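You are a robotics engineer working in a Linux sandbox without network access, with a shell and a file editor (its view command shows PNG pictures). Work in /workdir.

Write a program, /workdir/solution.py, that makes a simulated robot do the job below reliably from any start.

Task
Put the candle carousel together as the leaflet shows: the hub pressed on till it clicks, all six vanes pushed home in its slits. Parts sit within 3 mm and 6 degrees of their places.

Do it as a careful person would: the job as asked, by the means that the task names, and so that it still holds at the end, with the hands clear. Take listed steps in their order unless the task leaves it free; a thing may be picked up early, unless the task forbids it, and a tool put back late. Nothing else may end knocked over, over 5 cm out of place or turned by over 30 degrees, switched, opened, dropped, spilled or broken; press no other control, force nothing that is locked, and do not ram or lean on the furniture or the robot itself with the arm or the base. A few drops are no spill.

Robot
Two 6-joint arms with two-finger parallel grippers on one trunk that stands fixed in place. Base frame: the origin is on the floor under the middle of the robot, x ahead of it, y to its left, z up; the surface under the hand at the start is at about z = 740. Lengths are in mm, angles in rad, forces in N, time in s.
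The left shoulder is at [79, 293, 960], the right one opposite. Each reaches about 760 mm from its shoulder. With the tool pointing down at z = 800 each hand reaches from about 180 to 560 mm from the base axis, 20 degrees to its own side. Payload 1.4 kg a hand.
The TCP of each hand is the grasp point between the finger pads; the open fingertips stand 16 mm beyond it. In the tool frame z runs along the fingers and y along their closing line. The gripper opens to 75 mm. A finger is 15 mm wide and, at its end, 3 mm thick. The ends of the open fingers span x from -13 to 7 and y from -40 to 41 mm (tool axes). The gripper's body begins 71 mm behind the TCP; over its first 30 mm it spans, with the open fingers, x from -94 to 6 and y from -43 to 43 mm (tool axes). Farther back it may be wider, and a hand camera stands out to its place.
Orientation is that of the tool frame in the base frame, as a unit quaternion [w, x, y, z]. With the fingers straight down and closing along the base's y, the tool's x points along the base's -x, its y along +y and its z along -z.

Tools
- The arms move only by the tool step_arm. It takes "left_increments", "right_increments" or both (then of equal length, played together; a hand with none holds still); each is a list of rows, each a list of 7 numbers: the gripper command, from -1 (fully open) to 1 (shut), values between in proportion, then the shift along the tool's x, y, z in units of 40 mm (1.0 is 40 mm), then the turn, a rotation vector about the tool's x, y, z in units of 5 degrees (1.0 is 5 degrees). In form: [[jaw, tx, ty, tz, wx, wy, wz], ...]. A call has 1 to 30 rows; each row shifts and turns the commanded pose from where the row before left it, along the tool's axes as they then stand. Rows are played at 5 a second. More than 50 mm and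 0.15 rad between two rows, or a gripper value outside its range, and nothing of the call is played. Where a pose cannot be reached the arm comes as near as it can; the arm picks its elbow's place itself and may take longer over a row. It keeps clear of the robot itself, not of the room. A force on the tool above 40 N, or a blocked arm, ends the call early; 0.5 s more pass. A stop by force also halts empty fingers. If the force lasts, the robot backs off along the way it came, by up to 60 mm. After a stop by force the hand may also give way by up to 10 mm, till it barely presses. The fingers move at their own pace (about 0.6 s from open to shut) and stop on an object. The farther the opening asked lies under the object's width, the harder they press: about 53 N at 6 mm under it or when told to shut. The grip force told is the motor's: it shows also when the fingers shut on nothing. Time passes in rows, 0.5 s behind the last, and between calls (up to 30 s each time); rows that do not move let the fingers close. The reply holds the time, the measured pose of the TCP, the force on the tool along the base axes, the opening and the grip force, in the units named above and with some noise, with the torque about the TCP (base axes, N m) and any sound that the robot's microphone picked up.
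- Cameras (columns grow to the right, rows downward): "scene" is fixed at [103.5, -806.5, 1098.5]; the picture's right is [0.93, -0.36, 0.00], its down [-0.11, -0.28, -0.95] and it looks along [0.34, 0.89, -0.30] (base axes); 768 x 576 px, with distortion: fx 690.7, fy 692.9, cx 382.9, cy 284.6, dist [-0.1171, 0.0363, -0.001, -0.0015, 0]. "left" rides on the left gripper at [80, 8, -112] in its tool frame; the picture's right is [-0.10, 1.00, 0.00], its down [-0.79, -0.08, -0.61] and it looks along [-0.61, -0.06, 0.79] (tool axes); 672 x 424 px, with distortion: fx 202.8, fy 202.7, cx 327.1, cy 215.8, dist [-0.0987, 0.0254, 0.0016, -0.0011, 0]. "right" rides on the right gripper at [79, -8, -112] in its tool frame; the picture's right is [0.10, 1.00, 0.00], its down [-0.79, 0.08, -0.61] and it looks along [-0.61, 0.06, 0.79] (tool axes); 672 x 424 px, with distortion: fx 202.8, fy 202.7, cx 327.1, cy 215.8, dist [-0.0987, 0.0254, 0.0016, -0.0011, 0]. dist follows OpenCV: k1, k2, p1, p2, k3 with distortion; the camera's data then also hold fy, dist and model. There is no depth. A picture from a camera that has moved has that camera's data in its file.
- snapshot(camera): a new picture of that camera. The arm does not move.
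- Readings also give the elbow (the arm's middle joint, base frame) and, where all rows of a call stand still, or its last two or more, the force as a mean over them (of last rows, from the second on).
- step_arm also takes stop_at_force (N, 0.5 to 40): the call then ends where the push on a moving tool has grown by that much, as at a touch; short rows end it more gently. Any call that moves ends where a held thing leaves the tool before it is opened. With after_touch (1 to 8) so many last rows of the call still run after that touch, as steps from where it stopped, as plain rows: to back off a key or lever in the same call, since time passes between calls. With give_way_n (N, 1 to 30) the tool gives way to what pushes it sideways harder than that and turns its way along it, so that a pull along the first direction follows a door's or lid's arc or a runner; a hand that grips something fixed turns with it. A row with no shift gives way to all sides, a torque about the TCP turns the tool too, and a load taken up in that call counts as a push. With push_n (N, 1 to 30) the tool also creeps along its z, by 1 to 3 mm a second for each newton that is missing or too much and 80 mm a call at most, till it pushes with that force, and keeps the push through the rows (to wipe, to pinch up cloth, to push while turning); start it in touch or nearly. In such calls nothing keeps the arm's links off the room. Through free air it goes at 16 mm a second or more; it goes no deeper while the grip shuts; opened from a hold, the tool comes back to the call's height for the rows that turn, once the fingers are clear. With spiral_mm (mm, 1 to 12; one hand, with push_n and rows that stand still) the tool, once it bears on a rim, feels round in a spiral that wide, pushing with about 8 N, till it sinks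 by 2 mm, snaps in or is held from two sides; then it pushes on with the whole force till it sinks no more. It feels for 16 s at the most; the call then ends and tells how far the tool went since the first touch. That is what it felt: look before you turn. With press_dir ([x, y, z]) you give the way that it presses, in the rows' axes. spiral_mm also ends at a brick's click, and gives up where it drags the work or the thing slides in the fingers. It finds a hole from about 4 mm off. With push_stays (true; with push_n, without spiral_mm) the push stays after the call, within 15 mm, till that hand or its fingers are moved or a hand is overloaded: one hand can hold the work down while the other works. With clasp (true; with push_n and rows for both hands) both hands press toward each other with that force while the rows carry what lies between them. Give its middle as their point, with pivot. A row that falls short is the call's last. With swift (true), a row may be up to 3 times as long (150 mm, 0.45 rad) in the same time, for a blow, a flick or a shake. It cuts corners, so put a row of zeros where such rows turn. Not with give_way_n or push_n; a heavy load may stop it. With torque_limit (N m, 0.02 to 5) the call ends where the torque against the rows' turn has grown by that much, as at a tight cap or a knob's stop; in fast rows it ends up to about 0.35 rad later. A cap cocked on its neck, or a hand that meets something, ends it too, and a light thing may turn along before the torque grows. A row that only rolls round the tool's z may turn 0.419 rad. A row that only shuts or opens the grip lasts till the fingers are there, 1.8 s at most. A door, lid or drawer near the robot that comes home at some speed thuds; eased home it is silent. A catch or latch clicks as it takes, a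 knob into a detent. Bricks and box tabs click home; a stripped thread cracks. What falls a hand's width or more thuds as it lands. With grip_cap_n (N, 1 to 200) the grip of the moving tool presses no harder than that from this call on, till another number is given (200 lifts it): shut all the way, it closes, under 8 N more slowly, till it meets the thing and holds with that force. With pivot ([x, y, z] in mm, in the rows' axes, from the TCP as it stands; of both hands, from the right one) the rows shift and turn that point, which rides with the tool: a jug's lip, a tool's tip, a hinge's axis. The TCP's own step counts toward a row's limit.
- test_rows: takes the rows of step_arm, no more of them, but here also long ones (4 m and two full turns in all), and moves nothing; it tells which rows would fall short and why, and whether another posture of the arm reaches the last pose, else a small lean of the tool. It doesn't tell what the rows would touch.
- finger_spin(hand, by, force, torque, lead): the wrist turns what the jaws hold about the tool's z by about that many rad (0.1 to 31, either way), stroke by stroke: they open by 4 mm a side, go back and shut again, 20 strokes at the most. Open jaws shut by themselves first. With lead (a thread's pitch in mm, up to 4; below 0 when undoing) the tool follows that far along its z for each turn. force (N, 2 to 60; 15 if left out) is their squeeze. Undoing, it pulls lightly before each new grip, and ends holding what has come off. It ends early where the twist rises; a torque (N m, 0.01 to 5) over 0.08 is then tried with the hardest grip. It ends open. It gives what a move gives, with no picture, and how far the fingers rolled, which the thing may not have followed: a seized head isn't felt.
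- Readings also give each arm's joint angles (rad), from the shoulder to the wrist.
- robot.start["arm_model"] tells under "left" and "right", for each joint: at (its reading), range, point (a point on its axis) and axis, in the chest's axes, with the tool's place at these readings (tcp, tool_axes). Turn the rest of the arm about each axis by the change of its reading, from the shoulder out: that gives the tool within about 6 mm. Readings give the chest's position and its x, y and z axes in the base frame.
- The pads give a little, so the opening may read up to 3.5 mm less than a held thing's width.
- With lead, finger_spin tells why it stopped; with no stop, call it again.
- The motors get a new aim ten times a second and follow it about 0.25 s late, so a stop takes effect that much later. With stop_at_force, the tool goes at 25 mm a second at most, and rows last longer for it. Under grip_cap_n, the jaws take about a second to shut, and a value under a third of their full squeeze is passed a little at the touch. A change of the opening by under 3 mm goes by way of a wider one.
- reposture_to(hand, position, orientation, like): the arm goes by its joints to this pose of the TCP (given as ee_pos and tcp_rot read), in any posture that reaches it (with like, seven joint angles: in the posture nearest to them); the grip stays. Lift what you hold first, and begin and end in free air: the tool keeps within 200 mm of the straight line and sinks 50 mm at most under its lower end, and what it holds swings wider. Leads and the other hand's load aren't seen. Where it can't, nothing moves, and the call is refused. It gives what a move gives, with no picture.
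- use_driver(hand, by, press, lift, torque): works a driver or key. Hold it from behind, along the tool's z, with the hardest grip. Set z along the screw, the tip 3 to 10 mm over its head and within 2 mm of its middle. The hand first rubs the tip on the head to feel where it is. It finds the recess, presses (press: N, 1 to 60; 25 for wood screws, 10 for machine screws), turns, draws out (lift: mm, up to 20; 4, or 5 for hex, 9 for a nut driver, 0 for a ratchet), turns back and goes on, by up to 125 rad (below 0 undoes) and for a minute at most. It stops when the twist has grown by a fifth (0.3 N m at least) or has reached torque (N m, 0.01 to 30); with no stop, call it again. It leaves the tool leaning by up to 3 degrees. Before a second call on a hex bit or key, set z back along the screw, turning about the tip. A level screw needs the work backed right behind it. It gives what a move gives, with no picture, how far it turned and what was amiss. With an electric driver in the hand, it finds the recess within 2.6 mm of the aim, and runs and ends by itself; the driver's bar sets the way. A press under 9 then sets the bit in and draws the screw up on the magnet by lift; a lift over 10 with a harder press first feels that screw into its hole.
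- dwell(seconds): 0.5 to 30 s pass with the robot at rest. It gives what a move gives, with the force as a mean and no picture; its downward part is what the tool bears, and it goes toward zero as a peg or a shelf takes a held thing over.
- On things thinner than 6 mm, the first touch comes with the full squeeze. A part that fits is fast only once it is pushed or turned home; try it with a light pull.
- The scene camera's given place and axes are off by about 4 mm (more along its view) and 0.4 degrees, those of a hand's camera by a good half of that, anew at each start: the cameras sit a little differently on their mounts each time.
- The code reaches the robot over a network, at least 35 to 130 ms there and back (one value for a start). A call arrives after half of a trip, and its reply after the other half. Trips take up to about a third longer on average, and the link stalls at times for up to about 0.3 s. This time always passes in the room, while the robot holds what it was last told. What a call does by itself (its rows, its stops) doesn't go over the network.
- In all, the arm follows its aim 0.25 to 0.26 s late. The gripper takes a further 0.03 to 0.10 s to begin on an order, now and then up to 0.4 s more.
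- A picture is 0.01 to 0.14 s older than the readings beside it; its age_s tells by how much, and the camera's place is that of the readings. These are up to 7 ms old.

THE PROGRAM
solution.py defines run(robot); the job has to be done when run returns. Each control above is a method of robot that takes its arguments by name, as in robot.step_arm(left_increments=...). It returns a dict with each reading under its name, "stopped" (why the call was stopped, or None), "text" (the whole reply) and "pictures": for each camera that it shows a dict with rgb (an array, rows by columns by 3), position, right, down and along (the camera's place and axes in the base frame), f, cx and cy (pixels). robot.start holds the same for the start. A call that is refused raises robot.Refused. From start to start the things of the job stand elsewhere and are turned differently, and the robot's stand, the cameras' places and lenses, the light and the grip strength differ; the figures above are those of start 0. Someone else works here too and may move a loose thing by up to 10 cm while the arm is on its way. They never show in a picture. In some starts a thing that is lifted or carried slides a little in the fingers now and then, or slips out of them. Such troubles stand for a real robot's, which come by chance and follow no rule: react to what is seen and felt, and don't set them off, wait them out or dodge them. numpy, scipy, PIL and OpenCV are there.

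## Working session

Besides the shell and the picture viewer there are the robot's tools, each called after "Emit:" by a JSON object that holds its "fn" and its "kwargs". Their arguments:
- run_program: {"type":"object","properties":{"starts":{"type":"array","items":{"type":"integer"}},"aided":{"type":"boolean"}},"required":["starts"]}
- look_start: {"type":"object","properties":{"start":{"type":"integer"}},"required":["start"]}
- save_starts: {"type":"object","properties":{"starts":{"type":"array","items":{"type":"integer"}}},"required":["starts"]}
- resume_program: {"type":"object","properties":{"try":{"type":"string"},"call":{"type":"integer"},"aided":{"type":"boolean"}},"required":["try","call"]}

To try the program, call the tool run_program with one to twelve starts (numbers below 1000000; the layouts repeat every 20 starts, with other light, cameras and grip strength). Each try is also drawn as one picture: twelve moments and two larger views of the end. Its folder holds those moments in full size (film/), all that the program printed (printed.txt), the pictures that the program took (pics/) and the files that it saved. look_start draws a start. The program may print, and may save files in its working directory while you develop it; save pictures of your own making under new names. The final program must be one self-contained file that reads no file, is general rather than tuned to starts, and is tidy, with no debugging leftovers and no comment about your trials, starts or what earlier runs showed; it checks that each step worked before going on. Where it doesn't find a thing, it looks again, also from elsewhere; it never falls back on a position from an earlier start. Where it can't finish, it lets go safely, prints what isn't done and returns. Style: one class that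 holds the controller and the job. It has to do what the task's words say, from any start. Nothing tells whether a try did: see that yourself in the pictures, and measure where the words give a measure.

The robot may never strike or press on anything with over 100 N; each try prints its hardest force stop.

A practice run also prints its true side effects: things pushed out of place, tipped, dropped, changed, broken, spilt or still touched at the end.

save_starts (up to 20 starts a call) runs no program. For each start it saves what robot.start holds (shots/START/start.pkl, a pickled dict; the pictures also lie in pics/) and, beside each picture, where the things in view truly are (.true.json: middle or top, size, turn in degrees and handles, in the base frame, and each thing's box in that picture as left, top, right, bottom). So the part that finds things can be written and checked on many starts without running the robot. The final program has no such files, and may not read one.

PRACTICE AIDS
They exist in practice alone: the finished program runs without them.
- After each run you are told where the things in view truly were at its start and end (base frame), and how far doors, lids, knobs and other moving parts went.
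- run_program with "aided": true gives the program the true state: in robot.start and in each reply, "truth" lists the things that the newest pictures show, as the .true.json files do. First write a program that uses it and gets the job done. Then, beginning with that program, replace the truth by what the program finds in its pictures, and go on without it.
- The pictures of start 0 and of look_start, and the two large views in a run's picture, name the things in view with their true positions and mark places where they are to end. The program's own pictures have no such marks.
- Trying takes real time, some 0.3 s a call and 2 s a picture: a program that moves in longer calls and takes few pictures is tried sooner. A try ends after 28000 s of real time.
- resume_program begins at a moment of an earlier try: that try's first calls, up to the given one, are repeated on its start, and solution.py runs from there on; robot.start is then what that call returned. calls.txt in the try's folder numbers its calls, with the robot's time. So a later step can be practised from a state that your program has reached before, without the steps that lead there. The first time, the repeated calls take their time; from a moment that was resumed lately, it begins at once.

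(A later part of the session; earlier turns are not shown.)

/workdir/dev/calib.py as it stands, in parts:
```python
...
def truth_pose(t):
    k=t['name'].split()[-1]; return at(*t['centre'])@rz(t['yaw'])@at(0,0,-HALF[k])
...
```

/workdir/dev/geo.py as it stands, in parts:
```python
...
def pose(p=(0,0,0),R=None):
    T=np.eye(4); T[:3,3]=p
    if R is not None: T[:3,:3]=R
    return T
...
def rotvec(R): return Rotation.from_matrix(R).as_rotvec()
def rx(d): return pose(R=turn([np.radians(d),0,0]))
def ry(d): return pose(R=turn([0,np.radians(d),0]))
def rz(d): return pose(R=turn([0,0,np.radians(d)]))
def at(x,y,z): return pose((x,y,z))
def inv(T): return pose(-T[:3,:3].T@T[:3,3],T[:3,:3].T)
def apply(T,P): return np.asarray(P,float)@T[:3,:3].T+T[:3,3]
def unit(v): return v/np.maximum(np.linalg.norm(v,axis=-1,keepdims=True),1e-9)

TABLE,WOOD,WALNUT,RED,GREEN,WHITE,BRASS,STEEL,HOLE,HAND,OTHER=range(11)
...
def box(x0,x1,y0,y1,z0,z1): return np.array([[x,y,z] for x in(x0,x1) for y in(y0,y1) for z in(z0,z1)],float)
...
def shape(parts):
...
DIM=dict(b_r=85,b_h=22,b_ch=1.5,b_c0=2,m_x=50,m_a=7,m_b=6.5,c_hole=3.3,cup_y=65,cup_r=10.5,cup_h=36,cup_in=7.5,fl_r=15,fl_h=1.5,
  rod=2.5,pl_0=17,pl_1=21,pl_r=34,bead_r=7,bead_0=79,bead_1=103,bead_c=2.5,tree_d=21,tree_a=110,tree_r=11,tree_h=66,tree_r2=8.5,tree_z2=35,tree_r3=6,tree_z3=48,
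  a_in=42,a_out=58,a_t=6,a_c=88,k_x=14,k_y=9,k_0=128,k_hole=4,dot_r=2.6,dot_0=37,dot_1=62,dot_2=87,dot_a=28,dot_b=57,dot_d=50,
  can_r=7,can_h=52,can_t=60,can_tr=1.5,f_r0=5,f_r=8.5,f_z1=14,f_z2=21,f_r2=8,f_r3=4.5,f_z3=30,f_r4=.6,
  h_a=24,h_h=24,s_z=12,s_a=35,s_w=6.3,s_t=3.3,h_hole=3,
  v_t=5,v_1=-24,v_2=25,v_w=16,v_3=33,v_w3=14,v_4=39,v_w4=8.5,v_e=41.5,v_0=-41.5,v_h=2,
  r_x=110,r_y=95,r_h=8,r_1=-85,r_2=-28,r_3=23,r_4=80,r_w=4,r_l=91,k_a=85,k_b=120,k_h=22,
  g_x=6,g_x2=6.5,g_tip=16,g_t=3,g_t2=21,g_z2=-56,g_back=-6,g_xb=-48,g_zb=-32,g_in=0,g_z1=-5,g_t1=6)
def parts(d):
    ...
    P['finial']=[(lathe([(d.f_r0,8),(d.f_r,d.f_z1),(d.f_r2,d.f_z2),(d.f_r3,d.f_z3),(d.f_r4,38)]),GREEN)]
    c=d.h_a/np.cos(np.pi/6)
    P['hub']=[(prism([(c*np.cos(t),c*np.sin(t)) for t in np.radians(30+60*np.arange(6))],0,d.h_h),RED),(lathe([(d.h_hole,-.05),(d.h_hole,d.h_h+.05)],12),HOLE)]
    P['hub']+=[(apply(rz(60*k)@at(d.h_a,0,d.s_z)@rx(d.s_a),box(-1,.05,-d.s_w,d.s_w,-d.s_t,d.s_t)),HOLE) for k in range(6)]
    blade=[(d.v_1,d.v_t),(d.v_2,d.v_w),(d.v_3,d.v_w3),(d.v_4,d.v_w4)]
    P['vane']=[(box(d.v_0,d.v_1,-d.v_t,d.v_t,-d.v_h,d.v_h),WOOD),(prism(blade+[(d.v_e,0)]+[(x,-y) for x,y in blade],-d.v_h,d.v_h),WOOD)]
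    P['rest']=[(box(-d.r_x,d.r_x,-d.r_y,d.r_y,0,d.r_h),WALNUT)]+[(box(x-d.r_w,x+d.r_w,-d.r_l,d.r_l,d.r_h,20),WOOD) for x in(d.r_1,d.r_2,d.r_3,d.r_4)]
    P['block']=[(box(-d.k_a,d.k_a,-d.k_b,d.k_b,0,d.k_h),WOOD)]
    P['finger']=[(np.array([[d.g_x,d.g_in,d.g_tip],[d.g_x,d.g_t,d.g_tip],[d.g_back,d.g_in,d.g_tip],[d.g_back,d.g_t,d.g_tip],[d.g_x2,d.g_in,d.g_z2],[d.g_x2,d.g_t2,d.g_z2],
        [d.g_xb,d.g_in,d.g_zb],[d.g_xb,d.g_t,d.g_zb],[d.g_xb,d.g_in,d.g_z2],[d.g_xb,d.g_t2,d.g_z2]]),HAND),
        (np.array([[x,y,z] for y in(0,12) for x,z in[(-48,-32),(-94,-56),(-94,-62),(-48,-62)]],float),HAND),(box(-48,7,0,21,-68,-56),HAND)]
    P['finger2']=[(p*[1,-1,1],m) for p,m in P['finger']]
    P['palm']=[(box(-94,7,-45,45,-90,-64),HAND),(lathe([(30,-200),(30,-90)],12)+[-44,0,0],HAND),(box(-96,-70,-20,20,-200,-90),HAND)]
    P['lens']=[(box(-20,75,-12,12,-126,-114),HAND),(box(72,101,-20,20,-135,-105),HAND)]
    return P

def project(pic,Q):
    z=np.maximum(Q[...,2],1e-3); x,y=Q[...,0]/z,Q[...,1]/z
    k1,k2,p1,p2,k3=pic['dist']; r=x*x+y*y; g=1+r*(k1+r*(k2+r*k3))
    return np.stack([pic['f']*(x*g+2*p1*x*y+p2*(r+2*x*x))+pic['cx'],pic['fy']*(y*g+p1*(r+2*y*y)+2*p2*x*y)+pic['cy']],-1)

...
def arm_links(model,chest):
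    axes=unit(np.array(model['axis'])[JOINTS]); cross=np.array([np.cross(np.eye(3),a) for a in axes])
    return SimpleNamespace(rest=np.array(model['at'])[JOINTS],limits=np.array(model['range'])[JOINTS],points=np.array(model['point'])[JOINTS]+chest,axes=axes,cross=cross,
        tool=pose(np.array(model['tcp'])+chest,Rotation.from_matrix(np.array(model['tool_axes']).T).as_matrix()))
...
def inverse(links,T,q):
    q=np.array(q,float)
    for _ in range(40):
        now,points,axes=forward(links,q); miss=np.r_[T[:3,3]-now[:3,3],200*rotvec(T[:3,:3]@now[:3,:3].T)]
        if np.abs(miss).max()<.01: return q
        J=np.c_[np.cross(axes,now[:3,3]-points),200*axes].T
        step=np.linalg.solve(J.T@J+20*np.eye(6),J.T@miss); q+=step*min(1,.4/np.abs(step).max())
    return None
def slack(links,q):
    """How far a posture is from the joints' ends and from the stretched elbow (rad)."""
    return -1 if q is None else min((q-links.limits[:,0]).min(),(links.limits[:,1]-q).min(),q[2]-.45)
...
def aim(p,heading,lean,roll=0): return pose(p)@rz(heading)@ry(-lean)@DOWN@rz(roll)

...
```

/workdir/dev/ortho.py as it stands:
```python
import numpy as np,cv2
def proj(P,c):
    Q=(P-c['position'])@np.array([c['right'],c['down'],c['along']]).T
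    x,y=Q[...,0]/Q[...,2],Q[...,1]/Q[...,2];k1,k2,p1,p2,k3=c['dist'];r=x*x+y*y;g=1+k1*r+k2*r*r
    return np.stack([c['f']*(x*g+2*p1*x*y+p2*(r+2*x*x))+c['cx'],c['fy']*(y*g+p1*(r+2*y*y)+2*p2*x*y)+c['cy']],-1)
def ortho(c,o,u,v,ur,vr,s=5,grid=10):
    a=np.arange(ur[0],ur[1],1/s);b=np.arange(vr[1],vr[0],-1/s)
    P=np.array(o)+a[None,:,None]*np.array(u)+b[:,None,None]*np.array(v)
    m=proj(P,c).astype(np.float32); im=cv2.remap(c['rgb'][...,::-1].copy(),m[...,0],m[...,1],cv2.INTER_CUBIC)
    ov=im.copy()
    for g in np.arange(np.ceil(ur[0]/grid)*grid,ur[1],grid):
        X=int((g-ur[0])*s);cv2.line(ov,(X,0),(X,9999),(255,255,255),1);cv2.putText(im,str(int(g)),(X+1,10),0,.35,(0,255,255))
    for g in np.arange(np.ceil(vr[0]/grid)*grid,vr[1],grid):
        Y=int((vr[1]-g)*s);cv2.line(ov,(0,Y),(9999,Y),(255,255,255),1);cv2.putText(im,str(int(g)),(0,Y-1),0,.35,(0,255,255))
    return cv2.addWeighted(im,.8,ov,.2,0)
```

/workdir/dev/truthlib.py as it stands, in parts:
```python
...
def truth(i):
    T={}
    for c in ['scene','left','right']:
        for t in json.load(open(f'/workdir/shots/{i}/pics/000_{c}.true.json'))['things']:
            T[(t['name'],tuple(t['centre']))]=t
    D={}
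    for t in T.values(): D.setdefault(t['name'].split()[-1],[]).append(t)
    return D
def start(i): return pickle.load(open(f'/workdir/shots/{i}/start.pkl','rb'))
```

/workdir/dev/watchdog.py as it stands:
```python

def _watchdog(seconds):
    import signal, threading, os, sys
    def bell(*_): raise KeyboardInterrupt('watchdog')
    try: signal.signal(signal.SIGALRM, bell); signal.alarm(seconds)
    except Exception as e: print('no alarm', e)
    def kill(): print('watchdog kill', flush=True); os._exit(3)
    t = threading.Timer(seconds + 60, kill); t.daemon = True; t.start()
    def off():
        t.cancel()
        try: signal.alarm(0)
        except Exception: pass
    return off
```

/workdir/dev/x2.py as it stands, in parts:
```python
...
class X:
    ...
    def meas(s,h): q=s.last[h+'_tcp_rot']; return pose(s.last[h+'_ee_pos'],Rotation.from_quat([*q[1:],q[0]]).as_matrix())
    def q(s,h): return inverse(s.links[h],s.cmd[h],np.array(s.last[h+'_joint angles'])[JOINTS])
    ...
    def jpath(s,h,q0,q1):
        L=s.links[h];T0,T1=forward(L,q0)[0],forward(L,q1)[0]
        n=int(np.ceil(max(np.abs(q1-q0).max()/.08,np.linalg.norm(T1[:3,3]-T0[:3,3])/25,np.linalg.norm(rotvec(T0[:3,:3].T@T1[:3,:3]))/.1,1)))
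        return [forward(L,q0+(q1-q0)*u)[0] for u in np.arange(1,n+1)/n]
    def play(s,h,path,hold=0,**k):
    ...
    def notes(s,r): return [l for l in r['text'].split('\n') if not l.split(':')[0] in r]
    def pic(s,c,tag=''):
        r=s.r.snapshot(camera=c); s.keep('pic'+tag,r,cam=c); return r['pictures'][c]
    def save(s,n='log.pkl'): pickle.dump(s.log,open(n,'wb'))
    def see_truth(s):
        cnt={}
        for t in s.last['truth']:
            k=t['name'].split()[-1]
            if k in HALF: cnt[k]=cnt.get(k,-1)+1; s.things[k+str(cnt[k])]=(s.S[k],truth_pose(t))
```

View /workdir/v/m.png

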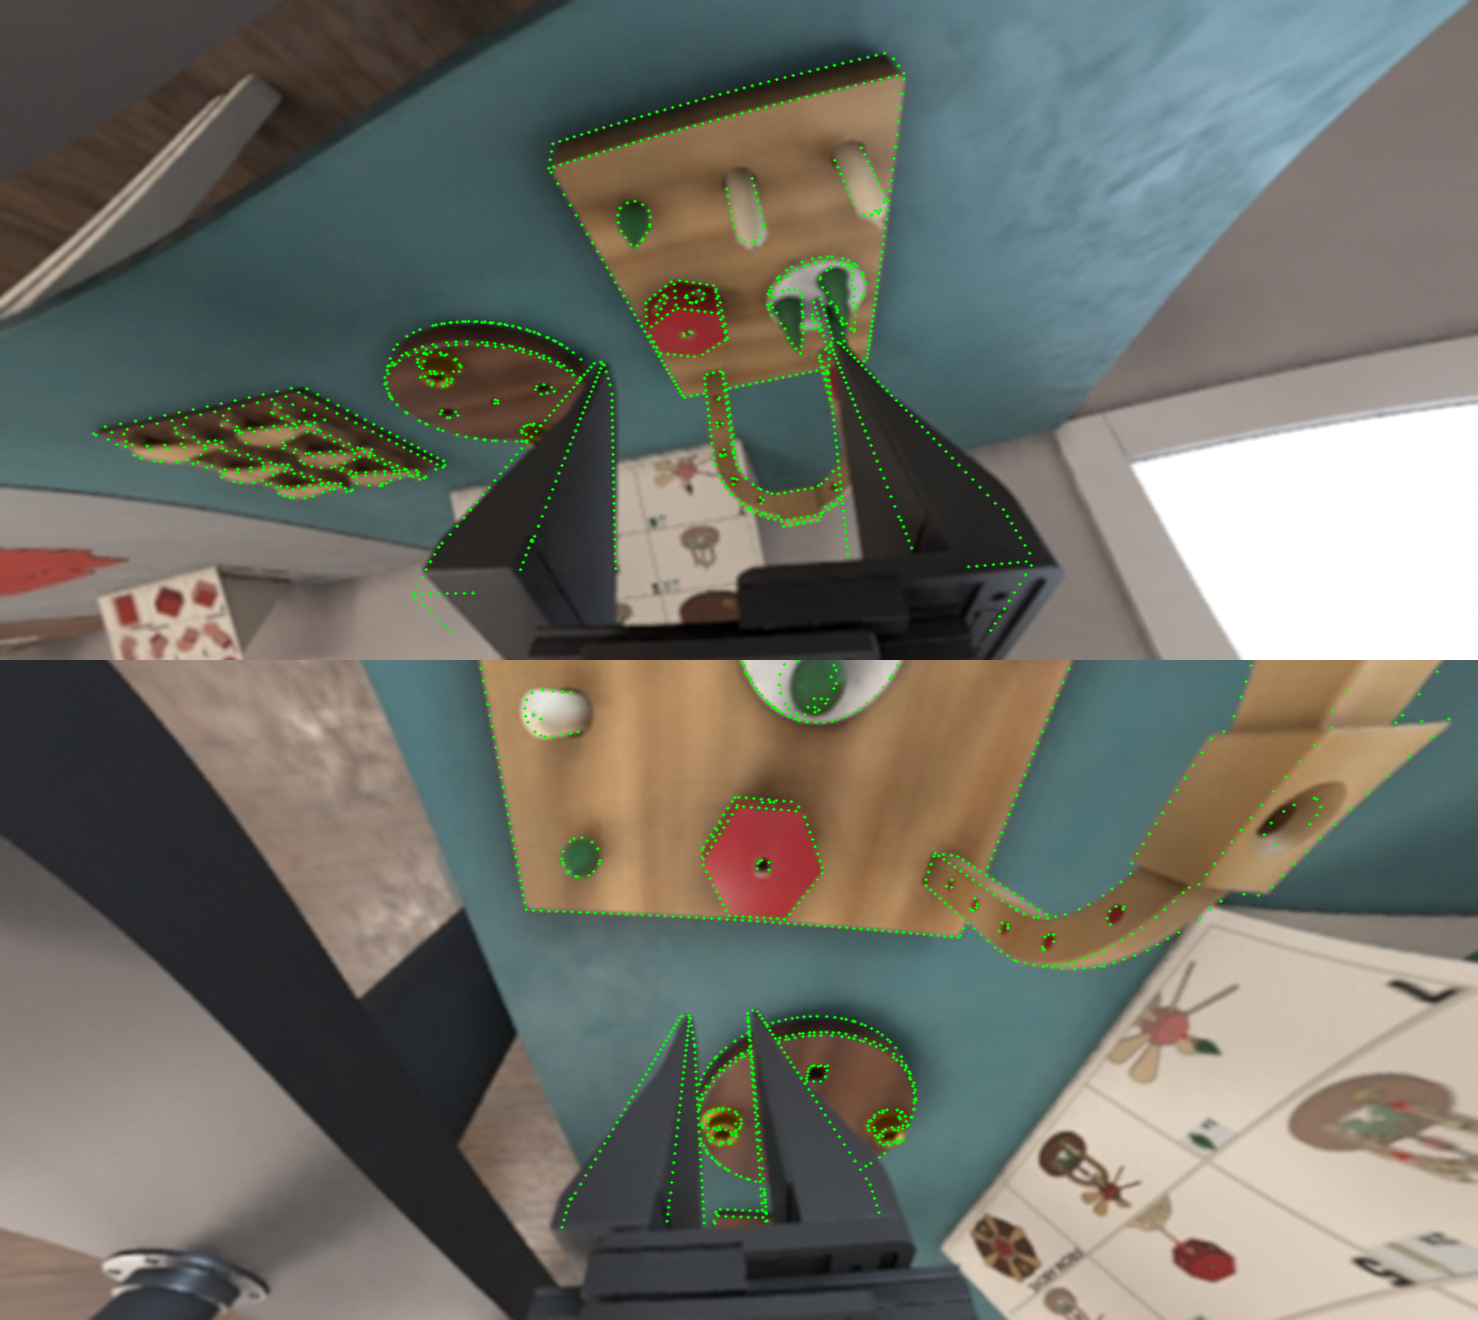

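```bash
cd /workdir; python3 - <<'EOF'
s=open('dev/geo.py').read()
a=s.index("    P['finger']=");b=s.index("    P['finger2']")
s=s[:a]+"""    P['finger']=[(np.array([[x,y,z] for x,z,ys in[(d.g_x,d.g_tip,(0,d.g_t)),(d.g_back,d.g_tip,(0,d.g_t)),(d.g_x1,-5,(0,d.g_t1)),(d.g_xm,-5,(d.g_i1,d.g_t1))] for y in ys]),HAND),
        (np.array([[x,y,z] for x,z,ys in[(d.g_x1,-5,(0,d.g_t1)),(d.g_xm,-5,(d.g_i1,d.g_t1)),(d.g_x2,d.g_z2,(d.g_i2,d.g_t2)),(d.g_xb,d.g_zb,(d.g_i3,12)),(d.g_xb,d.g_z2,(d.g_i4,20))] for y in ys]),HAND),
        (np.array([[x,y,z] for y in(6,14) for x,z in[(-48,-32),(-94,-56),(-94,-62),(-48,-62)]],float),HAND),(box(-48,7,0,24,-68,-56),HAND)]
"""+s[b:]
s=s.replace("g_z1=-5,g_t1=6)","g_t1=6.5,g_x1=6.2,g_xm=-24,g_i1=.5,g_i2=1,g_i3=2,g_i4=3)").replace("g_t2=21","g_t2=23")
open('dev/geo.py','w').write(s)
EOF
timeout 560 python3 dev/ba.py 7 tree_a=120 k_hole=6 can_h=53 can_t=62
```

```text
0 [0.57 0.78] 11.195185899734497
1 [0.58 0.57] 11.569339513778687
2 [0.56 0.44] 11.382522344589233
3 [0.58 0.43] 10.765828371047974
4 [0.57 0.42] 10.080363750457764
5 [0.57 0.43] 10.21679973602295
6 [0.58 0.42] 9.338700771331787
b_h=20.8 b_ch=0.3 b_c0=4.0 m_x=50.2 m_a=6.4 m_b=6.4 c_hole=2.6 cup_y=64.3 cup_r=11.8 cup_h=35.2 cup_in=7.2 fl_r=15.8 fl_h=2.1 rod=2.4 pl_0=17.5 pl_1=21.9 bead_r=6.7 bead_0=78.3 bead_1=102.5 bead_c=3.2 tree_d=21.1 tree_a=120.0 tree_r=10.8 tree_h=62.8(0.2) tree_r2=8.3 tree_z2=36.1 tree_r3=5.5 tree_z3=49.5(0.2) a_in=42.4 a_t=5.7 a_c=87.4 k_x=13.5 k_y=9.0 k_0=126.9 k_hole=6.2 dot_r=2.5 dot_0=36.9 dot_1=62.0 dot_2=87.2 dot_a=28.4 dot_b=57.2 dot_d=50.1 can_h=56.5 can_t=64.5 can_tr=1.9 f_r0=5.7(0.2) f_r=8.0 f_z1=11.9(0.6) f_z2=20.2(0.5) f_r2=8.3 f_r3=5.8(0.8) f_z3=27.3(1.8) f_r4=0.9 s_z=11.5 s_a=34.3(0.9) s_w=6.6 s_t=3.7 h_hole=3.1 v_t=4.8 v_1=-24.7(0.2) v_2=26.0(0.3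) v_w=16.0 v_3=35.5 v_w3=14.5 v_4=41.3 v_w4=7.7(0.2) v_e=43.2 v_0=-39.8 r_h=7.8 r_1=-82.5 r_2=-26.3 r_3=26.1 r_4=82.4 r_w=3.7 r_l=90.1 g_x=6.6(0.5) g_x2=7.2(0.5) g_t=3.0 g_t2=25.4(0.7) g_z2=-55.6(1.9) g_back=-5.8(0.6) g_xb=-48.6(1.2) g_zb=-31.2(1.2) g_t1=6.7 g_x1=5.3(0.5) g_xm=-24.6(0.6) g_i1=0.6 g_i2=3.2 g_i3=2.4 g_i4=4.2(2.0)
{('runs/003_start0', 'left'): array([-0.33,  1.93, -2.35]), ('runs/003_start0', 'right'): array([ 3.7 ,  0.46, -1.47]), ('runs/003_start13', 'left'): array([-1.02, -2.03,  0.95]), ('runs/003_start13', 'right'): array([-2.7 , -2.57, -1.69])}
0 [76. 97. 96.] [0.29 0.11 0.05] [[4.65, -0.23, 0.0], [4.69, -0.26, -0.02], [4.62, -0.17, 0.03], [4.51, -0.23, 0.0]]
1 [155. 119.  82.] [0.3  0.06 0.08] [[4.82, 0.22, 0.31], [4.96, 0.21, 0.33], [4.83, 0.29, 0.35], [4.82, 0.23, 0.33]]
2 [84. 61. 48.] [0.34 0.1  0.11] [[4.39, 0.29, 0.2], [4.32, 0.28, 0.17], [4.39, 0.35, 0.22], [4.19, 0.3, 0.2]]
3 [133.  52.  44.] [0.35 0.29 0.16] [[4.45, 0.8, 0.12], [4.29, 0.81, 0.05], [4.43, 0.91, 0.19], [4.25, 0.85, 0.06]]
4 [50. 77. 49.] [0.27 0.13 0.11] [[4.27, -0.36, 0.38], [4.29, -0.36, 0.34], [4.26, -0.32, 0.41], [4.15, -0.34, 0.35]]
5 [179.  168.  156.5] [0.25 0.07 0.07] [[5.24, 0.03, 0.04], [5.22, 0.03, 0.1], [5.19, 0.09, 0.06], [5.1, 0.07, 0.09]]
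6 [122.  92.  35.] [0.37 0.09 0.2 ] [[4.48, 0.28, 0.85], [4.56, 0.21, 0.77], [4.49, 0.33, 0.86], [4.33, 0.23, 0.76]]
7 [115. 110. 105.] [0.26 0.1  0.06] [[4.72, 0.04, 0.05], [4.93, 0.02, 0.01], [4.74, 0.09, 0.06], [4.89, 0.02, 0.01]]
8 [38. 20.  8.] [0.56 0.14 0.32] [[3.48, 0.41, 0.29], [3.4, 0.42, 0.29], [3.36, 0.48, 0.32], [3.4, 0.43, 0.28]]
9 [54. 51. 48.] [0.2  0.05 0.04] [[4.19, 0.04, 0.04], [4.13, 0.03, 0.04], [4.19, 0.09, 0.05], [4.02, 0.05, 0.05]]
10 [163. 150. 142.] [0.3  0.09 0.05] [[5.06, 0.07, 0.06], [5.16, 0.04, 0.03], [5.18, 0.12, 0.1], [5.05, 0.07, 0.06]]
```

```bash
cd /workdir; timeout 200 python3 dev/errmodel.py | grep -v "tool  \|tool gain\|tool grav  "; cat > dev/show2.py <<'EOF'
import sys; sys.path.insert(0,'/workdir/dev')
from calib import *
from ortho import ortho
import pickle,json
F=pickle.load(open('dev/fits.pkl','rb'));D=dict(DIM);D.update(json.load(open('dev/dim.json')))
def best(name,Tl,n=4,ur=(-20,20),vr=(-20,20),s=9,mind=.75):
    c=[]
    for f in F:
        for k,p in zip(f['names'],f['poses']):
            if k!=name: continue
            for U in Tl:
                T=p@U;Q=apply(inv(f['C']),T[:3,3]);uv=project(f['pic'],Q);to=unit(f['C'][:3,3]-T[:3,3])
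                if Q[2]>0 and 30<uv[0]<f['pic']['rgb'].shape[1]-30 and 20<uv[1]<(190 if f['h']!='scene' else 560) and to@T[:3,2]>mind: c.append((f['pic']['f']/Q[2]*(to@T[:3,2]),f,T))
    c.sort(key=lambda x:-x[0]);out=[]
    for sc,f,T in c[:n]:
        p=dict(f['pic']);C=f['C'];p.update(position=C[:3,3],right=C[:3,0],down=C[:3,1],along=C[:3,2])
        out.append(ortho(p,T[:3,3],T[:3,0],T[:3,1],ur,vr,s,5))
    return np.hstack(out)
rows=[best('vane',[at(0,0,2)],2,(-45,45),(-20,20),8),best('hub',[rz(60*k)@at(24,0,12)@ry(90)@rz(90) for k in range(6)],5,(-16,16),(-14,14),9,.6),
 np.hstack([best('base',[at(50,0,21.5)],2,(-12,12),(-12,12),10),best('base',[at(0,0,21.5)],2,(-12,12),(-12,12),10),best('base',[at(0,64.3,35.5),at(0,-64.3,35.5)],2,(-12,12),(-12,12),10)])]
W=max(r.shape[1] for r in rows)
cv2.imwrite('v/m.png',np.vstack([np.pad(r,((0,0),(0,W-r.shape[1]),(0,0))) for r in rows]))
EOF
timeout 100 python3 dev/show2.py
```

```text
runs/003_start0 left 28
  cam             [0.52 0.67 0.38] [0.13 0.11 0.17] [-0.9  0.9  0.  -0.7 -2.3  1.1] [ 0.3 -0.1 -1.2  0.  -2.   0. ]
  cam grav        [0.53 0.67 0.37] [0.09 0.1  0.15] [-0.9  0.7  0.  -0.7 -2.2  1.2] 
  cam gain        [0.53 0.66 0.37] [0.09 0.11 0.14] [-0.9  0.9 -0.2 -0.4 -2.2  1.2] 
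  tool grav gain  [0.52 0.66 0.34] [0.09 0.1  0.14] [-0.8  0.4 -0.6 -0.4 -2.2  0.7] 
  tool grav back  [0.54 0.67 0.36] [0.08 0.1  0.13] [-0.9  0.6  0.  -0.7 -2.2  0.7] [ 0.1 -0.1 -1.6 -0.1 -1.  -0.5  0.   0.   0.2  0.7  0.  -0.  -0.  -0.  -0.  -0.1 -0. ]
runs/003_start0 right 23
  cam             [0.66 0.83 0.41] [0.12 0.12 0.14] [ 0.6  1.3 -0.5 -1.   2.2  2.2] [-3.8 -0.2 -0.4 -0.1 -4.3  0. ]
  cam grav        [0.64 0.83 0.35] [0.1  0.11 0.13] [ 0.6  0.8 -0.2 -1.1  2.3  2.2] 
  cam gain        [0.64 0.81 0.38] [0.12 0.11 0.14] [ 0.6  1.  -0.3 -0.8  2.3  2.2] 
  tool grav gain  [0.6  0.79 0.35] [0.11 0.11 0.13] [ 0.6  0.7 -0.8 -0.9  2.3  1.2] 
  tool grav back  [0.58 0.73 0.35] [0.1  0.1  0.11] [ 0.6  0.9 -0.3 -1.   2.3  1.2] [-3.8 -0.2  0.3 -0.2 -3.2  1.1  0.  -0.   0.3  0.1  0.  -0.1 -0.  -0.  -0.  -0.  -0. ]
runs/003_start13 left 21
  cam             [1.87 1.93 2.77] [0.27 0.4  0.14] [-1.1  1.9 -3.3  9.5  1.2 -1.1] [ 3.3 -0.5  4.7 -0.1 -4.5 -0. ]
  cam grav        [1.54 1.49 2.61] [0.23 0.42 0.13] [-1.2  0.2  0.5  8.8  1.5 -1.2] 
  cam gain        [1.69 1.11 2.57] [0.22 0.38 0.28] [-0.9  2.1 -3.1  8.9  1.3 -1.2] 
  tool grav gain  [1.49 1.03 2.51] [0.25 0.39 0.27] [-0.9  5.8 -2.2  7.2  1.5 -0.9] 
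  tool grav back  [1.45 1.44 2.41] [0.27 0.37 0.11] [-1.   0.3  0.1  8.8  1.7 -0.8] [ 3.7 -0.3  4.  -0.2 -1.3  0.3  0.1 -0.6  1.7 -0.7  0.  -0.   0.1 -0.1  0.  -0.2 -0. ]
runs/003_start13 right 22
  cam             [0.64 0.76 0.37] [0.11 0.12 0.11] [ 0.1  0.7  0.  -0.4  0.6 -0.6] [ 2.8 -0.2  2.7 -0.1 -2.6 -0. ]
  cam grav        [0.57 0.75 0.34] [0.1  0.12 0.1 ] [ 0.1  0.6 -0.2 -0.5  0.6 -0.6] 
  cam gain        [0.55 0.66 0.36] [0.1  0.12 0.1 ] [ 0.   0.2  0.4 -0.2  0.6 -0.5] 
  tool grav gain  [0.51 0.69 0.29] [0.09 0.12 0.1 ] [ 0.  -0.5  0.2 -0.3  0.7 -0.1] 
  tool grav back  [0.56 0.75 0.34] [0.11 0.12 0.1 ] [ 0.1  0.6 -0.2 -0.5  0.6 -0.1] [ 3.  -0.2  2.5 -0.2 -1.9 -0.5  0.   0.   0.3 -0.2 -0.   0.  -0.  -0.   0.   0.   0. ]
```

View /workdir/v/m.png

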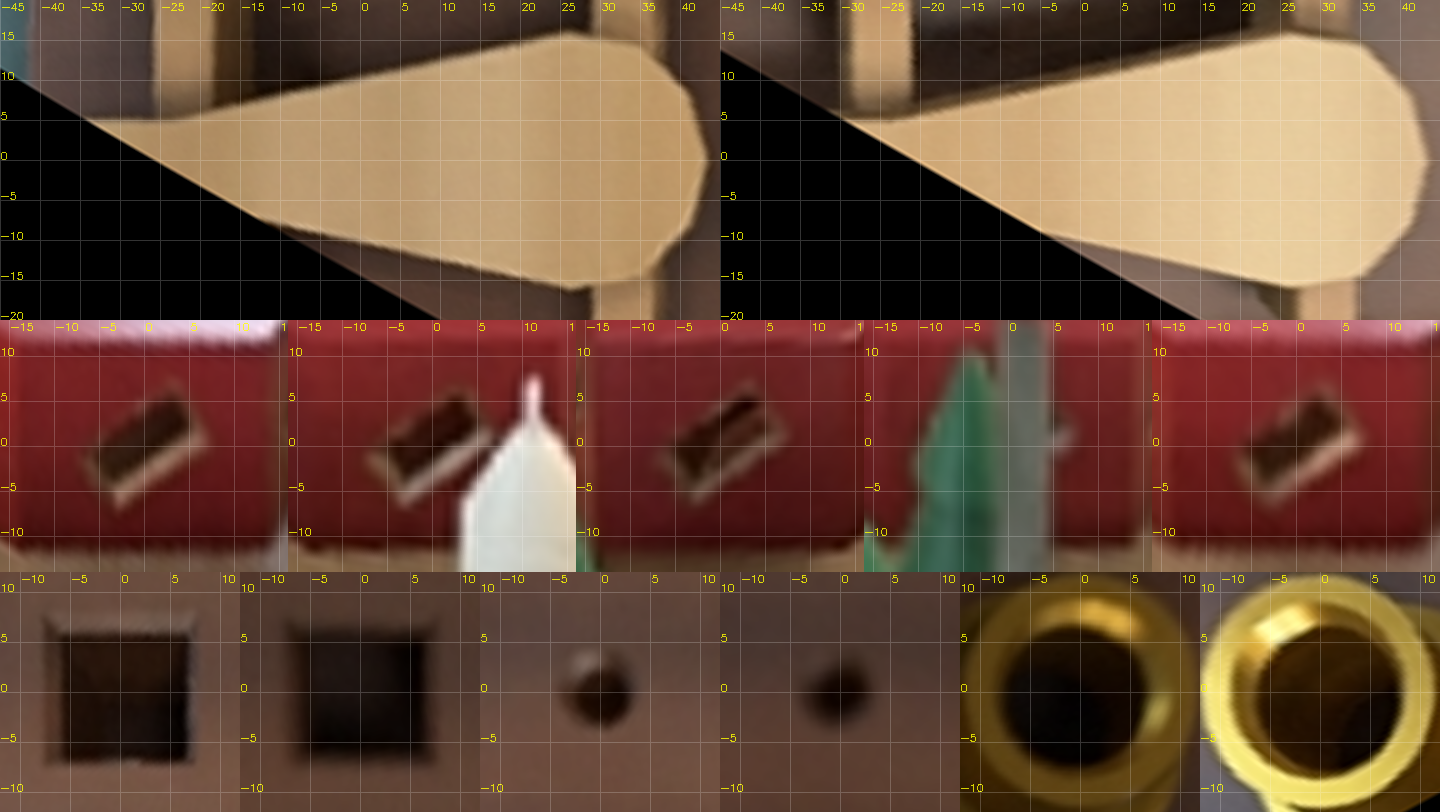

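```bash
cd /workdir
cat > dev/e3.py <<'EOF'
def run(robot):
    off=_watchdog(500); x=X(robot); x.see_truth(); h='left'; L=x.links[h]
    def go(T,hold=1,v=None,**k):
        T0=x.cmd[h]
        if v: 
            n=int(np.ceil(np.linalg.norm(T[:3,3]-T0[:3,3])/v+1e-6)); path=[pose(T0[:3,3]+(T[:3,3]-T0[:3,3])*u,T[:3,:3]) for u in np.arange(1,n+1)/n]
        else: path=x.jpath(h,x.q(h),inverse(L,T,x.q(h)))
        r=x.play(h,path,hold,**k); m=x.meas(h); q=inverse(L,m,x.q(h))
        print('cmd',x.cmd[h][:3,3].round(1),'err',(m[:3,3]-x.cmd[h][:3,3]).round(1),np.degrees(rotvec(m[:3,:3]@x.cmd[h][:3,:3].T)).round(1),'dq',((q-x.q(h))*1000).round(0),'F',r[h+'_contact_force'],r[h+'_wrist_torque'],x.notes(r))
    try:
        x.play('right',x.jpath('right',x.q('right'),inverse(x.links['right'],aim([300,-300,950],0,10),x.q('right'))))
        x.jaw[h]=1.
        go(aim([380,80,900],-35,30)); go(aim([400,40,800],-35,30))
        for z in(780,775,770,765,760,750,740,760,775,790): go(aim([400,40,z],-35,30),3,4)
        print('push_n'); go(aim([400,40,778],-35,30),1,4)
        D=x.cmd[h][:3,:3].T@[0,0,-1]
        go(x.cmd[h],10,4,push_n=12,press_dir=[float(v) for v in D]); go(x.cmd[h],3,4); go(aim([400,40,800],-35,30),2,4)
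        print('stop'); go(aim([400,40,750],-35,30),0,2,stop_at_force=4); go(x.cmd[h],3,4); go(aim([400,40,800],-35,30),2,4)
        print('side'); go(aim([305,60,800],-35,30)); go(aim([305,60,762],-35,30),1,8)
        for k in range(1,7): go(aim([305+6*k,60-2*k,762],-35,30),3,3)
        go(aim([305,60,762],-35,30),1,8); go(aim([305,60,860],-35,30)); x.pic(h)
    finally: x.save(); off()
EOF
cat dev/geo.py dev/watchdog.py dev/x2.py dev/e3.py > solution.py
```

```text
(no output)
```

Emit:
{"fn": "run_program", "kwargs": {"starts": [0], "aided": true}}

```text
start 0: the program ran to its end; ended at 57 s after 31 calls; force stops 2, the hardest at 43 N; side effects: none; picture: runs/004_start0/film.png
truly, at the start (base frame, mm): carousel base middle [414.0, 26.0, 758.0], turned -96.0 degrees; tree spindle middle [408.0, 312.0, 834.0], turned -98.0 degrees; carousel arch middle [482.0, 261.0, 824.0], turned -98.0 degrees; finial middle [296.0, 232.0, 773.0], turned -98.0 degrees; small candle middle [312.0, 346.0, 780.0], turned -98.0 degrees; small candle middle [304.0, 289.0, 780.0], turned -98.0 degrees; carousel vane middle [355.0, -182.0, 762.0], turned -99.0 degrees; carousel vane middle [332.0, -288.0, 762.0], turned -102.0 degrees; carousel vane middle [417.0, -194.0, 762.0], turned -101.0 degrees; carousel vane middle [398.0, -301.0, 762.0], turned -98.0 degrees; carousel vane middle [478.0, -206.0, 762.0], turned -103.0 degrees; carousel vane middle [460.0, -313.0, 762.0], turned -100.0 degrees; slotted hub middle [381.0, 225.0, 774.0], turned -98.0 degrees; carousel parts block middle [388.0, 274.0, 751.0], turned -98.0 degrees; vane rest middle [406.0, -250.0, 750.0], turned -101.0 degrees; candle carousel leaflet middle [724.0, -43.0,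 873.0], turned -98.0 degrees
truly, at the end (base frame, mm): carousel base middle [413.0, 27.0, 758.0], turned -96.0 degrees; tree spindle middle [408.0, 312.0, 834.0], turned -98.0 degrees; carousel arch middle [482.0, 261.0, 824.0], turned -98.0 degrees; finial middle [296.0, 232.0, 773.0], turned -98.0 degrees; small candle middle [312.0, 346.0, 780.0], turned -98.0 degrees; small candle middle [304.0, 289.0, 780.0], turned -98.0 degrees; carousel vane middle [355.0, -182.0, 762.0], turned -99.0 degrees; carousel vane middle [332.0, -288.0, 762.0], turned -102.0 degrees; carousel vane middle [417.0, -194.0, 762.0], turned -101.0 degrees; carousel vane middle [398.0, -301.0, 762.0], turned -98.0 degrees; carousel vane middle [478.0, -206.0, 762.0], turned -103.0 degrees; carousel vane middle [460.0, -313.0, 762.0], turned -100.0 degrees; slotted hub middle [381.0, 225.0, 774.0], turned -98.0 degrees; vane rest middle [406.0, -250.0, 750.0], turned -101.0 degrees; carousel parts block middle [388.0, 274.0, 751.0], turned -98.0 degrees; candle carousel leaflet middle [724.0, -43.0, 873.0], turned -98.0 degrees
.  1.  7. -1. -4.] F [-0.3, 0.1, -2.6] [0.07, -0.08, 0.05] []
push_n
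cmd [400.  40. 778.] err [-3.9  3.4 -0.8] [ 1.   1.1 -0.1] dq [-0. -1. -6. 33. -0. -3.] F [-4.3, 4.4, 19.3] [0.09, 0.12, 0.03] []
cmd [400.  40. 778.] err [-3.5  3.2 -0.4] [ 0.9  1.  -0.3] dq [-1. -2. -5. 30. -2. -6.] F [-3.6, 2.5, 15.5] [0.08, 0.1, -0.03] []
cmd [400.  40. 778.] err [-3.5  3.2 -0.4] [ 0.9  1.  -0.3] dq [-1. -2. -5. 30. -2. -6.] F [-2.6, 2.3, 15.2] [0.11, 0.07, 0.01] []
cmd [400.  40. 800.] err [-3.5  4.7 -6.8] [ 1.   1.3 -0.2] dq [-4. 14.  0. 14. -2. -6.] F [-0.1, -0.5, -1.9] [0.0, -0.04, 0.05] []
stop
STOP stopped in row 3 (left hand): the force on the tool changed by as much as was asked; the commanded pose now lies on the row's line, as far along as the tool got []
cmd [395.5  43.9 790.8] err [0. 0. 0.] [0. 0. 0.] dq [0. 0. 0. 0. 0. 0.] F [-1.9, 1.2, 0.3] [-0.02, 0.0, -0.01] []
cmd [395.5  43.9 790.8] err [ 0.3 -0.1  0.2] [0. 0. 0.] dq [-0.  0. -2.  1. -0. -0.] F [-2.0, 0.5, -1.4] [-0.03, -0.05, 0.03] []
cmd [400.  40. 800.] err [-0.1 -0.1 -0.7] [-0.2  0.1  0.1] dq [-1.  1.  2. -4. -1.  3.] F [0.0, -0.4, -2.9] [-0.03, -0.06, -0.03] []
side
cmd [305.  60. 800.] err [-1.4  0.5  0.7] [-0.1  0.7 -0.1] dq [ -4.  -3.  -3.  14. -12.   1.] F [3.0, -1.9, -2.2] [0.01, 0.04, -0.05] []
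cmd [305.  60. 762.] err [-0.5 -0.7  1.2] [-0.2  0.5  0.1] dq [-2. -3. -5. 13. -9.  4.] F [-0.4, -0.7, 2.2] [0.02, 0.09, -0.02] []
cmd [311.  58. 762.] err [-0.7 -1.9  1.8] [-0.5  0.3  0.3] dq [ 1. -5. -2.  6. -5. 10.] F [-2.2, 1.1, 1.3] [-0.06, -0.02, 0.02] []
cmd [317.  56. 762.] err [ 0.8 -1.6  1.9] [-0.5  0.   0.4] dq [-1. -4. -3.  3. -2.  9.] F [-2.2, 1.3, 1.7] [-0.04, -0.03, 0.05] []
cmd [323.  54. 762.] err [-3.1  0.1  1.4] [-0.3  0.8  0.3] dq [ -0.  -9.   2.  14. -10.  11.] F [-4.9, 3.7, 7.1] [-0.1, -0.18, 0.06] []
cmd [329.  52. 762.] err [-9.3  2.3 -0.3] [0.3 2.3 0. ] dq [  2. -10.   1.  43. -20.  15.] F [-8.3, 4.4, 10.6] [-0.06, -0.15, 0.04] []
cmd [335.  50. 762.] err [-14.8   4.4  -0.5] [0.9 3.7 0.1] dq [  5. -14.  -0.  73. -27.  21.] F [-10.4, 6.4, 15.8] [-0.13, -0.2, 0.06] []
cmd [341.  48. 762.] err [-20.5   6.7  -0.7] [ 1.2  5.  -0.2] dq [  5. -20.   2.  98. -38.  22.] F [-14.4, 7.4, 24.3] [-0.16, -0.3, 0.05] []
cmd [305.  60. 762.] err [-1.5  0.1  0.3] [-0.1  0.8 -0. ] dq [ -3.  -2.  -4.  14. -12.   2.] F [2.5, -0.8, -2.1] [0.04, 0.05, -0.08] []
cmd [305.  60. 860.] err [-0.2 -0.9 -0.6] [-0.4  0.5 -0.2] dq [ -4.   3.  -1.  -2. -14.  -2.] F [0.2, 0.2, -2.2] [-0.03, 0.01, -0.01] []
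```

```bash
cd /workdir; cut -c1-330 $(ls -d runs/*| tail -1)/printed.txt | head -14
```

```text
cmd [380.  80. 900.] err [-0.2  0.8 -1.3] [0.  0.5 0.4] dq [-3.  5. -3.  5. -2.  6.] F [3.0, -2.3, 0.0] [-0.02, 0.05, -0.03] []
cmd [400.  40. 800.] err [-0.8 -0.1  1.8] [-0.1  0.  -0.2] dq [ 1. -7.  2.  4. -3. -2.] F [0.4, 0.3, 1.6] [0.01, 0.06, -0.01] []
cmd [400.  40. 780.] err [ 0.6 -0.1  1.5] [-0.1  0.  -0.1] dq [-2. -3. -2.  4. -3. -2.] F [0.7, -0.1, 1.4] [0.01, 0.09, 0.0] []
cmd [400.  40. 775.] err [ 0.4 -1.1  3.2] [-0.3 -0.2 -0.1] dq [ 0. -8. -0.  3. -3. -1.] F [-0.5, 1.4, 8.7] [0.02, 0.1, -0.04] []
cmd [400.  40. 770.] err [ 3.  -2.6  7.4] [-0.7 -0.7 -0.1] dq [ -1. -16.  -4.   3.  -3.  -0.] F [-5.5, 4.2, 17.6] [0.01, 0.11, -0.02] []
cmd [400.  40. 765.] err [ 6.4 -5.4 11.1] [-1.2 -1.5 -0.1] dq [  0. -21.  -8.  -5.  -1.  -1.] F [-6.4, 5.2, 24.6] [0.02, 0.1, -0.02] []
cmd [400.  40. 760.] err [11.  -9.2 14.8] [-2.2 -2.6 -0.2] dq [  0. -24.  -9. -26.  -4.  -2.] F [-6.7, 5.9, 27.4] [0.03, 0.06, -0.04] []
STOP stopped in row 4 (left hand): the force on the tool passed its limit at 43 N (the readings are from after the stop); the commanded pose is now the measured one []
cmd [419.4  27.2 777.3] err [0. 0. 0.] [0. 0. 0.] dq [0. 0. 0. 0. 0. 0.] F [-5.4, 5.1, 12.3] [0.06, 0.09, 0.04] []
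STOP stopped in row 8 (left hand): the force on the tool passed its limit at 41 N (the readings are from after the stop); the commanded pose is now the measured one []
cmd [425.7  22.9 777.8] err [0. 0. 0.] [0. 0. 0.] dq [0. 0. 0. 0. 0. 0.] F [-5.7, 5.2, 10.8] [0.0, -0.02, 0.01] []
cmd [400.  40. 760.] err [ 22.1 -15.1  14.7] [-3.8 -5.5 -0.2] dq [  -2.   -9.   -4. -103.    2.   -7.] F [-0.1, 1.1, 17.4] [0.02, 0.0, 0.02] []
cmd [400.  40. 775.] err [12.6 -8.8  3.3] [-2.  -3.  -0.3] dq [ -1.   9.  -3. -70.   1.  -7.] F [3.1, -1.4, 2.0] [-0.05, -0.09, -0.04] []
cmd [400.  40. 790.] err [-3.9  4.  -9. ] [ 1.   1.3 -0.2] dq [-2. 20.  1.  7. -1. -4.] F [-0.3, 0.1, -2.6] [0.07, -0.08, 0.05] []
```

```bash
cd /workdir
cat > dev/reach.py <<'EOF'
import sys; sys.path.insert(0,'/workdir/dev')
from calib import *
s=start(0);L={h:arm_links(s['arm_model'][h],np.array([0,0,960.])) for h in('left','right')}
def ok(h,T):
    q0=np.array([(-1 if h=='left' else 1)*np.arctan2(T[1,3]-(300 if h=='left' else -300),T[0,3]-60),.6,1.4,.7,1.57,0])
    return slack(L[h],inverse(L[h],T,q0))
PAD=at(2,0,-8)
for i in range(20):
    D=truth(i);A=truth_pose(D['arch'][0]);B=truth_pose(D['base'][0])@at(0,0,10)
    def both(G): return min(ok('left',A@G),ok('left',at(0,0,45)@A@G),max(min(ok('left',B@rz(k)@G),ok('left',at(0,0,55)@B@rz(k)@G)) for k in(0,180)))
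    key=[(hd,l) for hd in(0,180) for l in(-30,-15,0,15,30,45,60) if both(aim([0,0,139],hd,l)@PAD)>.05]
    leg=[(x,l) for x in(-50,50) for l in(30,45,60,70) if both(aim([x,0,70],90,l)@PAD)>.05]
    vs=[]
    for t in D['vane']:
        V=truth_pose(t); vs.append(''.join(c if ok('right',V@G)>.03 and ok('right',at(0,0,15)@V@G)>.03 else '.' for c,G in zip('nm0123abcd',[aim([26,0,0],180,l)@at(0,0,-13) for l in(-30,-15,0,15,30,45)]+[rx(r)@aim([26,0,0],180+y,l)@at(0,0,-13) for r,y,l in[(0,-11,15),(10,0,0),(10,0,20),(10,-11,20)]])))
    print(i,'key',key,'leg',leg,'\n    ',*vs)
EOF
timeout 300 python3 dev/reach.py
```

```text
0 key [(0, -30), (0, -15), (0, 15), (0, 30), (180, -30), (180, -15), (180, 15), (180, 30)] leg [(-50, 30), (-50, 45), (-50, 60), (-50, 70), (50, 30), (50, 45), (50, 60), (50, 70)] 
     nm0123abcd nm0123abcd nm0123abcd nm0123abcd nm0123abcd nm0123abcd
1 key [(0, -15), (0, 30), (0, 45), (0, 60), (180, -30), (180, -15)] leg [(-50, 30), (-50, 45), (-50, 60), (-50, 70), (50, 30), (50, 45), (50, 60), (50, 70)] 
     nm0123abcd nm0123abcd nm0123abcd nm0123abcd .m0123abcd nm0123abcd
2 key [] leg [(-50, 30), (-50, 45), (-50, 60), (-50, 70), (50, 30), (50, 45), (50, 60), (50, 70)] 
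     nm0123abcd nm0123abcd nm0123abcd nm0123abcd .m0123abcd nm0123abcd
3 key [(0, 15), (0, 30), (0, 45), (0, 60), (180, 15)] leg [(-50, 30), (-50, 45), (-50, 60), (-50, 70), (50, 30), (50, 45), (50, 60), (50, 70)] 
     nm0123abcd nm0123abcd nm0123abcd nm0123abcd ..0123abcd nm0123abcd
4 key [(0, -30), (0, -15), (0, 0), (0, 15), (180, 0), (180, 15), (180, 30)] leg [(-50, 30), (-50, 45), (-50, 60), (-50, 70), (50, 30), (50, 45), (50, 60), (50, 70)] 
     nm0123abcd nm0123abcd .m0123abcd nm0123abcd .m0123abcd nm0123abcd
5 key [(180, -30), (180, -15)] leg [(-50, 30), (-50, 45), (-50, 60), (-50, 70), (50, 30), (50, 45), (50, 60), (50, 70)] 
     .m0123abcd nm0123abcd ..0123abcd nm0123abcd ....23.bcd ..0123abcd
6 key [] leg [(-50, 30), (-50, 45), (-50, 60), (-50, 70), (50, 30), (50, 45), (50, 60), (50, 70)] 
     nm0123abcd nm0123abcd nm0123abcd nm0123abcd .m0123abcd nm0123abcd
7 key [(180, -30)] leg [(-50, 30), (-50, 45), (-50, 60), (-50, 70), (50, 30), (50, 45), (50, 60), (50, 70)] 
     nm01..abcd nm0...a... nm012.abcd nm0...a... nm012.abcd nm01..ab.d
8 key [(0, 15), (0, 30), (0, 45), (0, 60), (180, -30), (180, -15), (180, 0)] leg [(-50, 30), (-50, 45), (-50, 60), (-50, 70), (50, 30), (50, 45), (50, 60), (50, 70)] 
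     nm0123abcd nm0123abcd nm0123abcd nm0123abcd .m0123abcd nm0123abcd
9 key [(0, 0), (0, 15), (0, 30), (0, 45), (0, 60), (180, -30), (180, -15), (180, 0)] leg [(-50, 30), (-50, 45), (-50, 60), (-50, 70), (50, 30), (50, 45), (50, 60), (50, 70)] 
     nm0123abcd nm0123abcd nm0123abcd nm0123abcd .m0123abcd nm0123abcd
10 key [] leg [(-50, 30), (-50, 45), (-50, 60), (-50, 70), (50, 30), (50, 45), (50, 60), (50, 70)] 
     nm0123abcd nm0123abcd nm0123abcd nm0123abcd nm0123abcd nm0123abcd
11 key [(0, -30), (0, 0), (180, 15), (180, 30), (180, 45), (180, 60)] leg [(-50, 30), (-50, 45), (-50, 60), (-50, 70), (50, 30), (50, 45), (50, 60), (50, 70)] 
     nm0123abcd nm0123abcd nm0123abcd nm0123abcd nm0123abcd nm0123abcd
12 key [(0, -30), (0, -15), (0, 0), (180, 0), (180, 15), (180, 30), (180, 45), (180, 60)] leg [(-50, 30), (-50, 45), (-50, 60), (-50, 70), (50, 30), (50, 45), (50, 60), (50, 70)] 
     nm01..ab.d nm....a... nm012.abcd nm....a... nm012.abcd nm0...ab.d
13 key [] leg [(-50, 30), (-50, 45), (-50, 60), (-50, 70), (50, 30), (50, 45), (50, 60), (50, 70)] 
     .m0123abcd nm0123abcd ..0123abcd nm0123abcd ...123abcd .m0123abcd
14 key [(0, -30), (180, 15), (180, 30), (180, 45), (180, 60)] leg [(-50, 30), (-50, 45), (-50, 60), (-50, 70), (50, 30), (50, 45), (50, 60), (50, 70)] 
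     nm0123abcd nm0123abcd nm0123abcd nm0123abcd ...123abcd ..0...abcd
15 key [] leg [(-50, 30), (-50, 45), (-50, 60), (-50, 70), (50, 30), (50, 45), (50, 60), (50, 70)] 
     nm0123abcd nm0123abcd nm0123abcd nm0123abcd nm0123abcd nm0123abcd
16 key [] leg [(-50, 30), (-50, 45), (-50, 60), (-50, 70), (50, 30), (50, 45), (50, 60), (50, 70)] 
     nm0123abcd nm01..abcd nm0123abcd nm01..abcd nm0123abcd nm012.abcd
17 key [(0, 60)] leg [(-50, 30), (-50, 45), (-50, 60), (-50, 70), (50, 30), (50, 45), (50, 60), (50, 70)] 
     nm0123abcd nm012.abcd nm0123abcd nm012.abcd ......abcd .......bcd
18 key [] leg [(-50, 30), (-50, 45), (-50, 60), (-50, 70), (50, 30), (50, 45), (50, 60), (50, 70)] 
     nm0123abcd nm012.abcd nm0123abcd nm012.abcd nm0123abcd nm012.abcd
19 key [(180, 15), (180, 30), (180, 45), (180, 60)] leg [(-50, 30), (-50, 45), (-50, 60), (-50, 70), (50, 30), (50, 45), (50, 60), (50, 70)] 
     nm012.abcd nm0...ab.d nm012.abcd nm0...ab.d nm0123abcd nm01..ab.d
```

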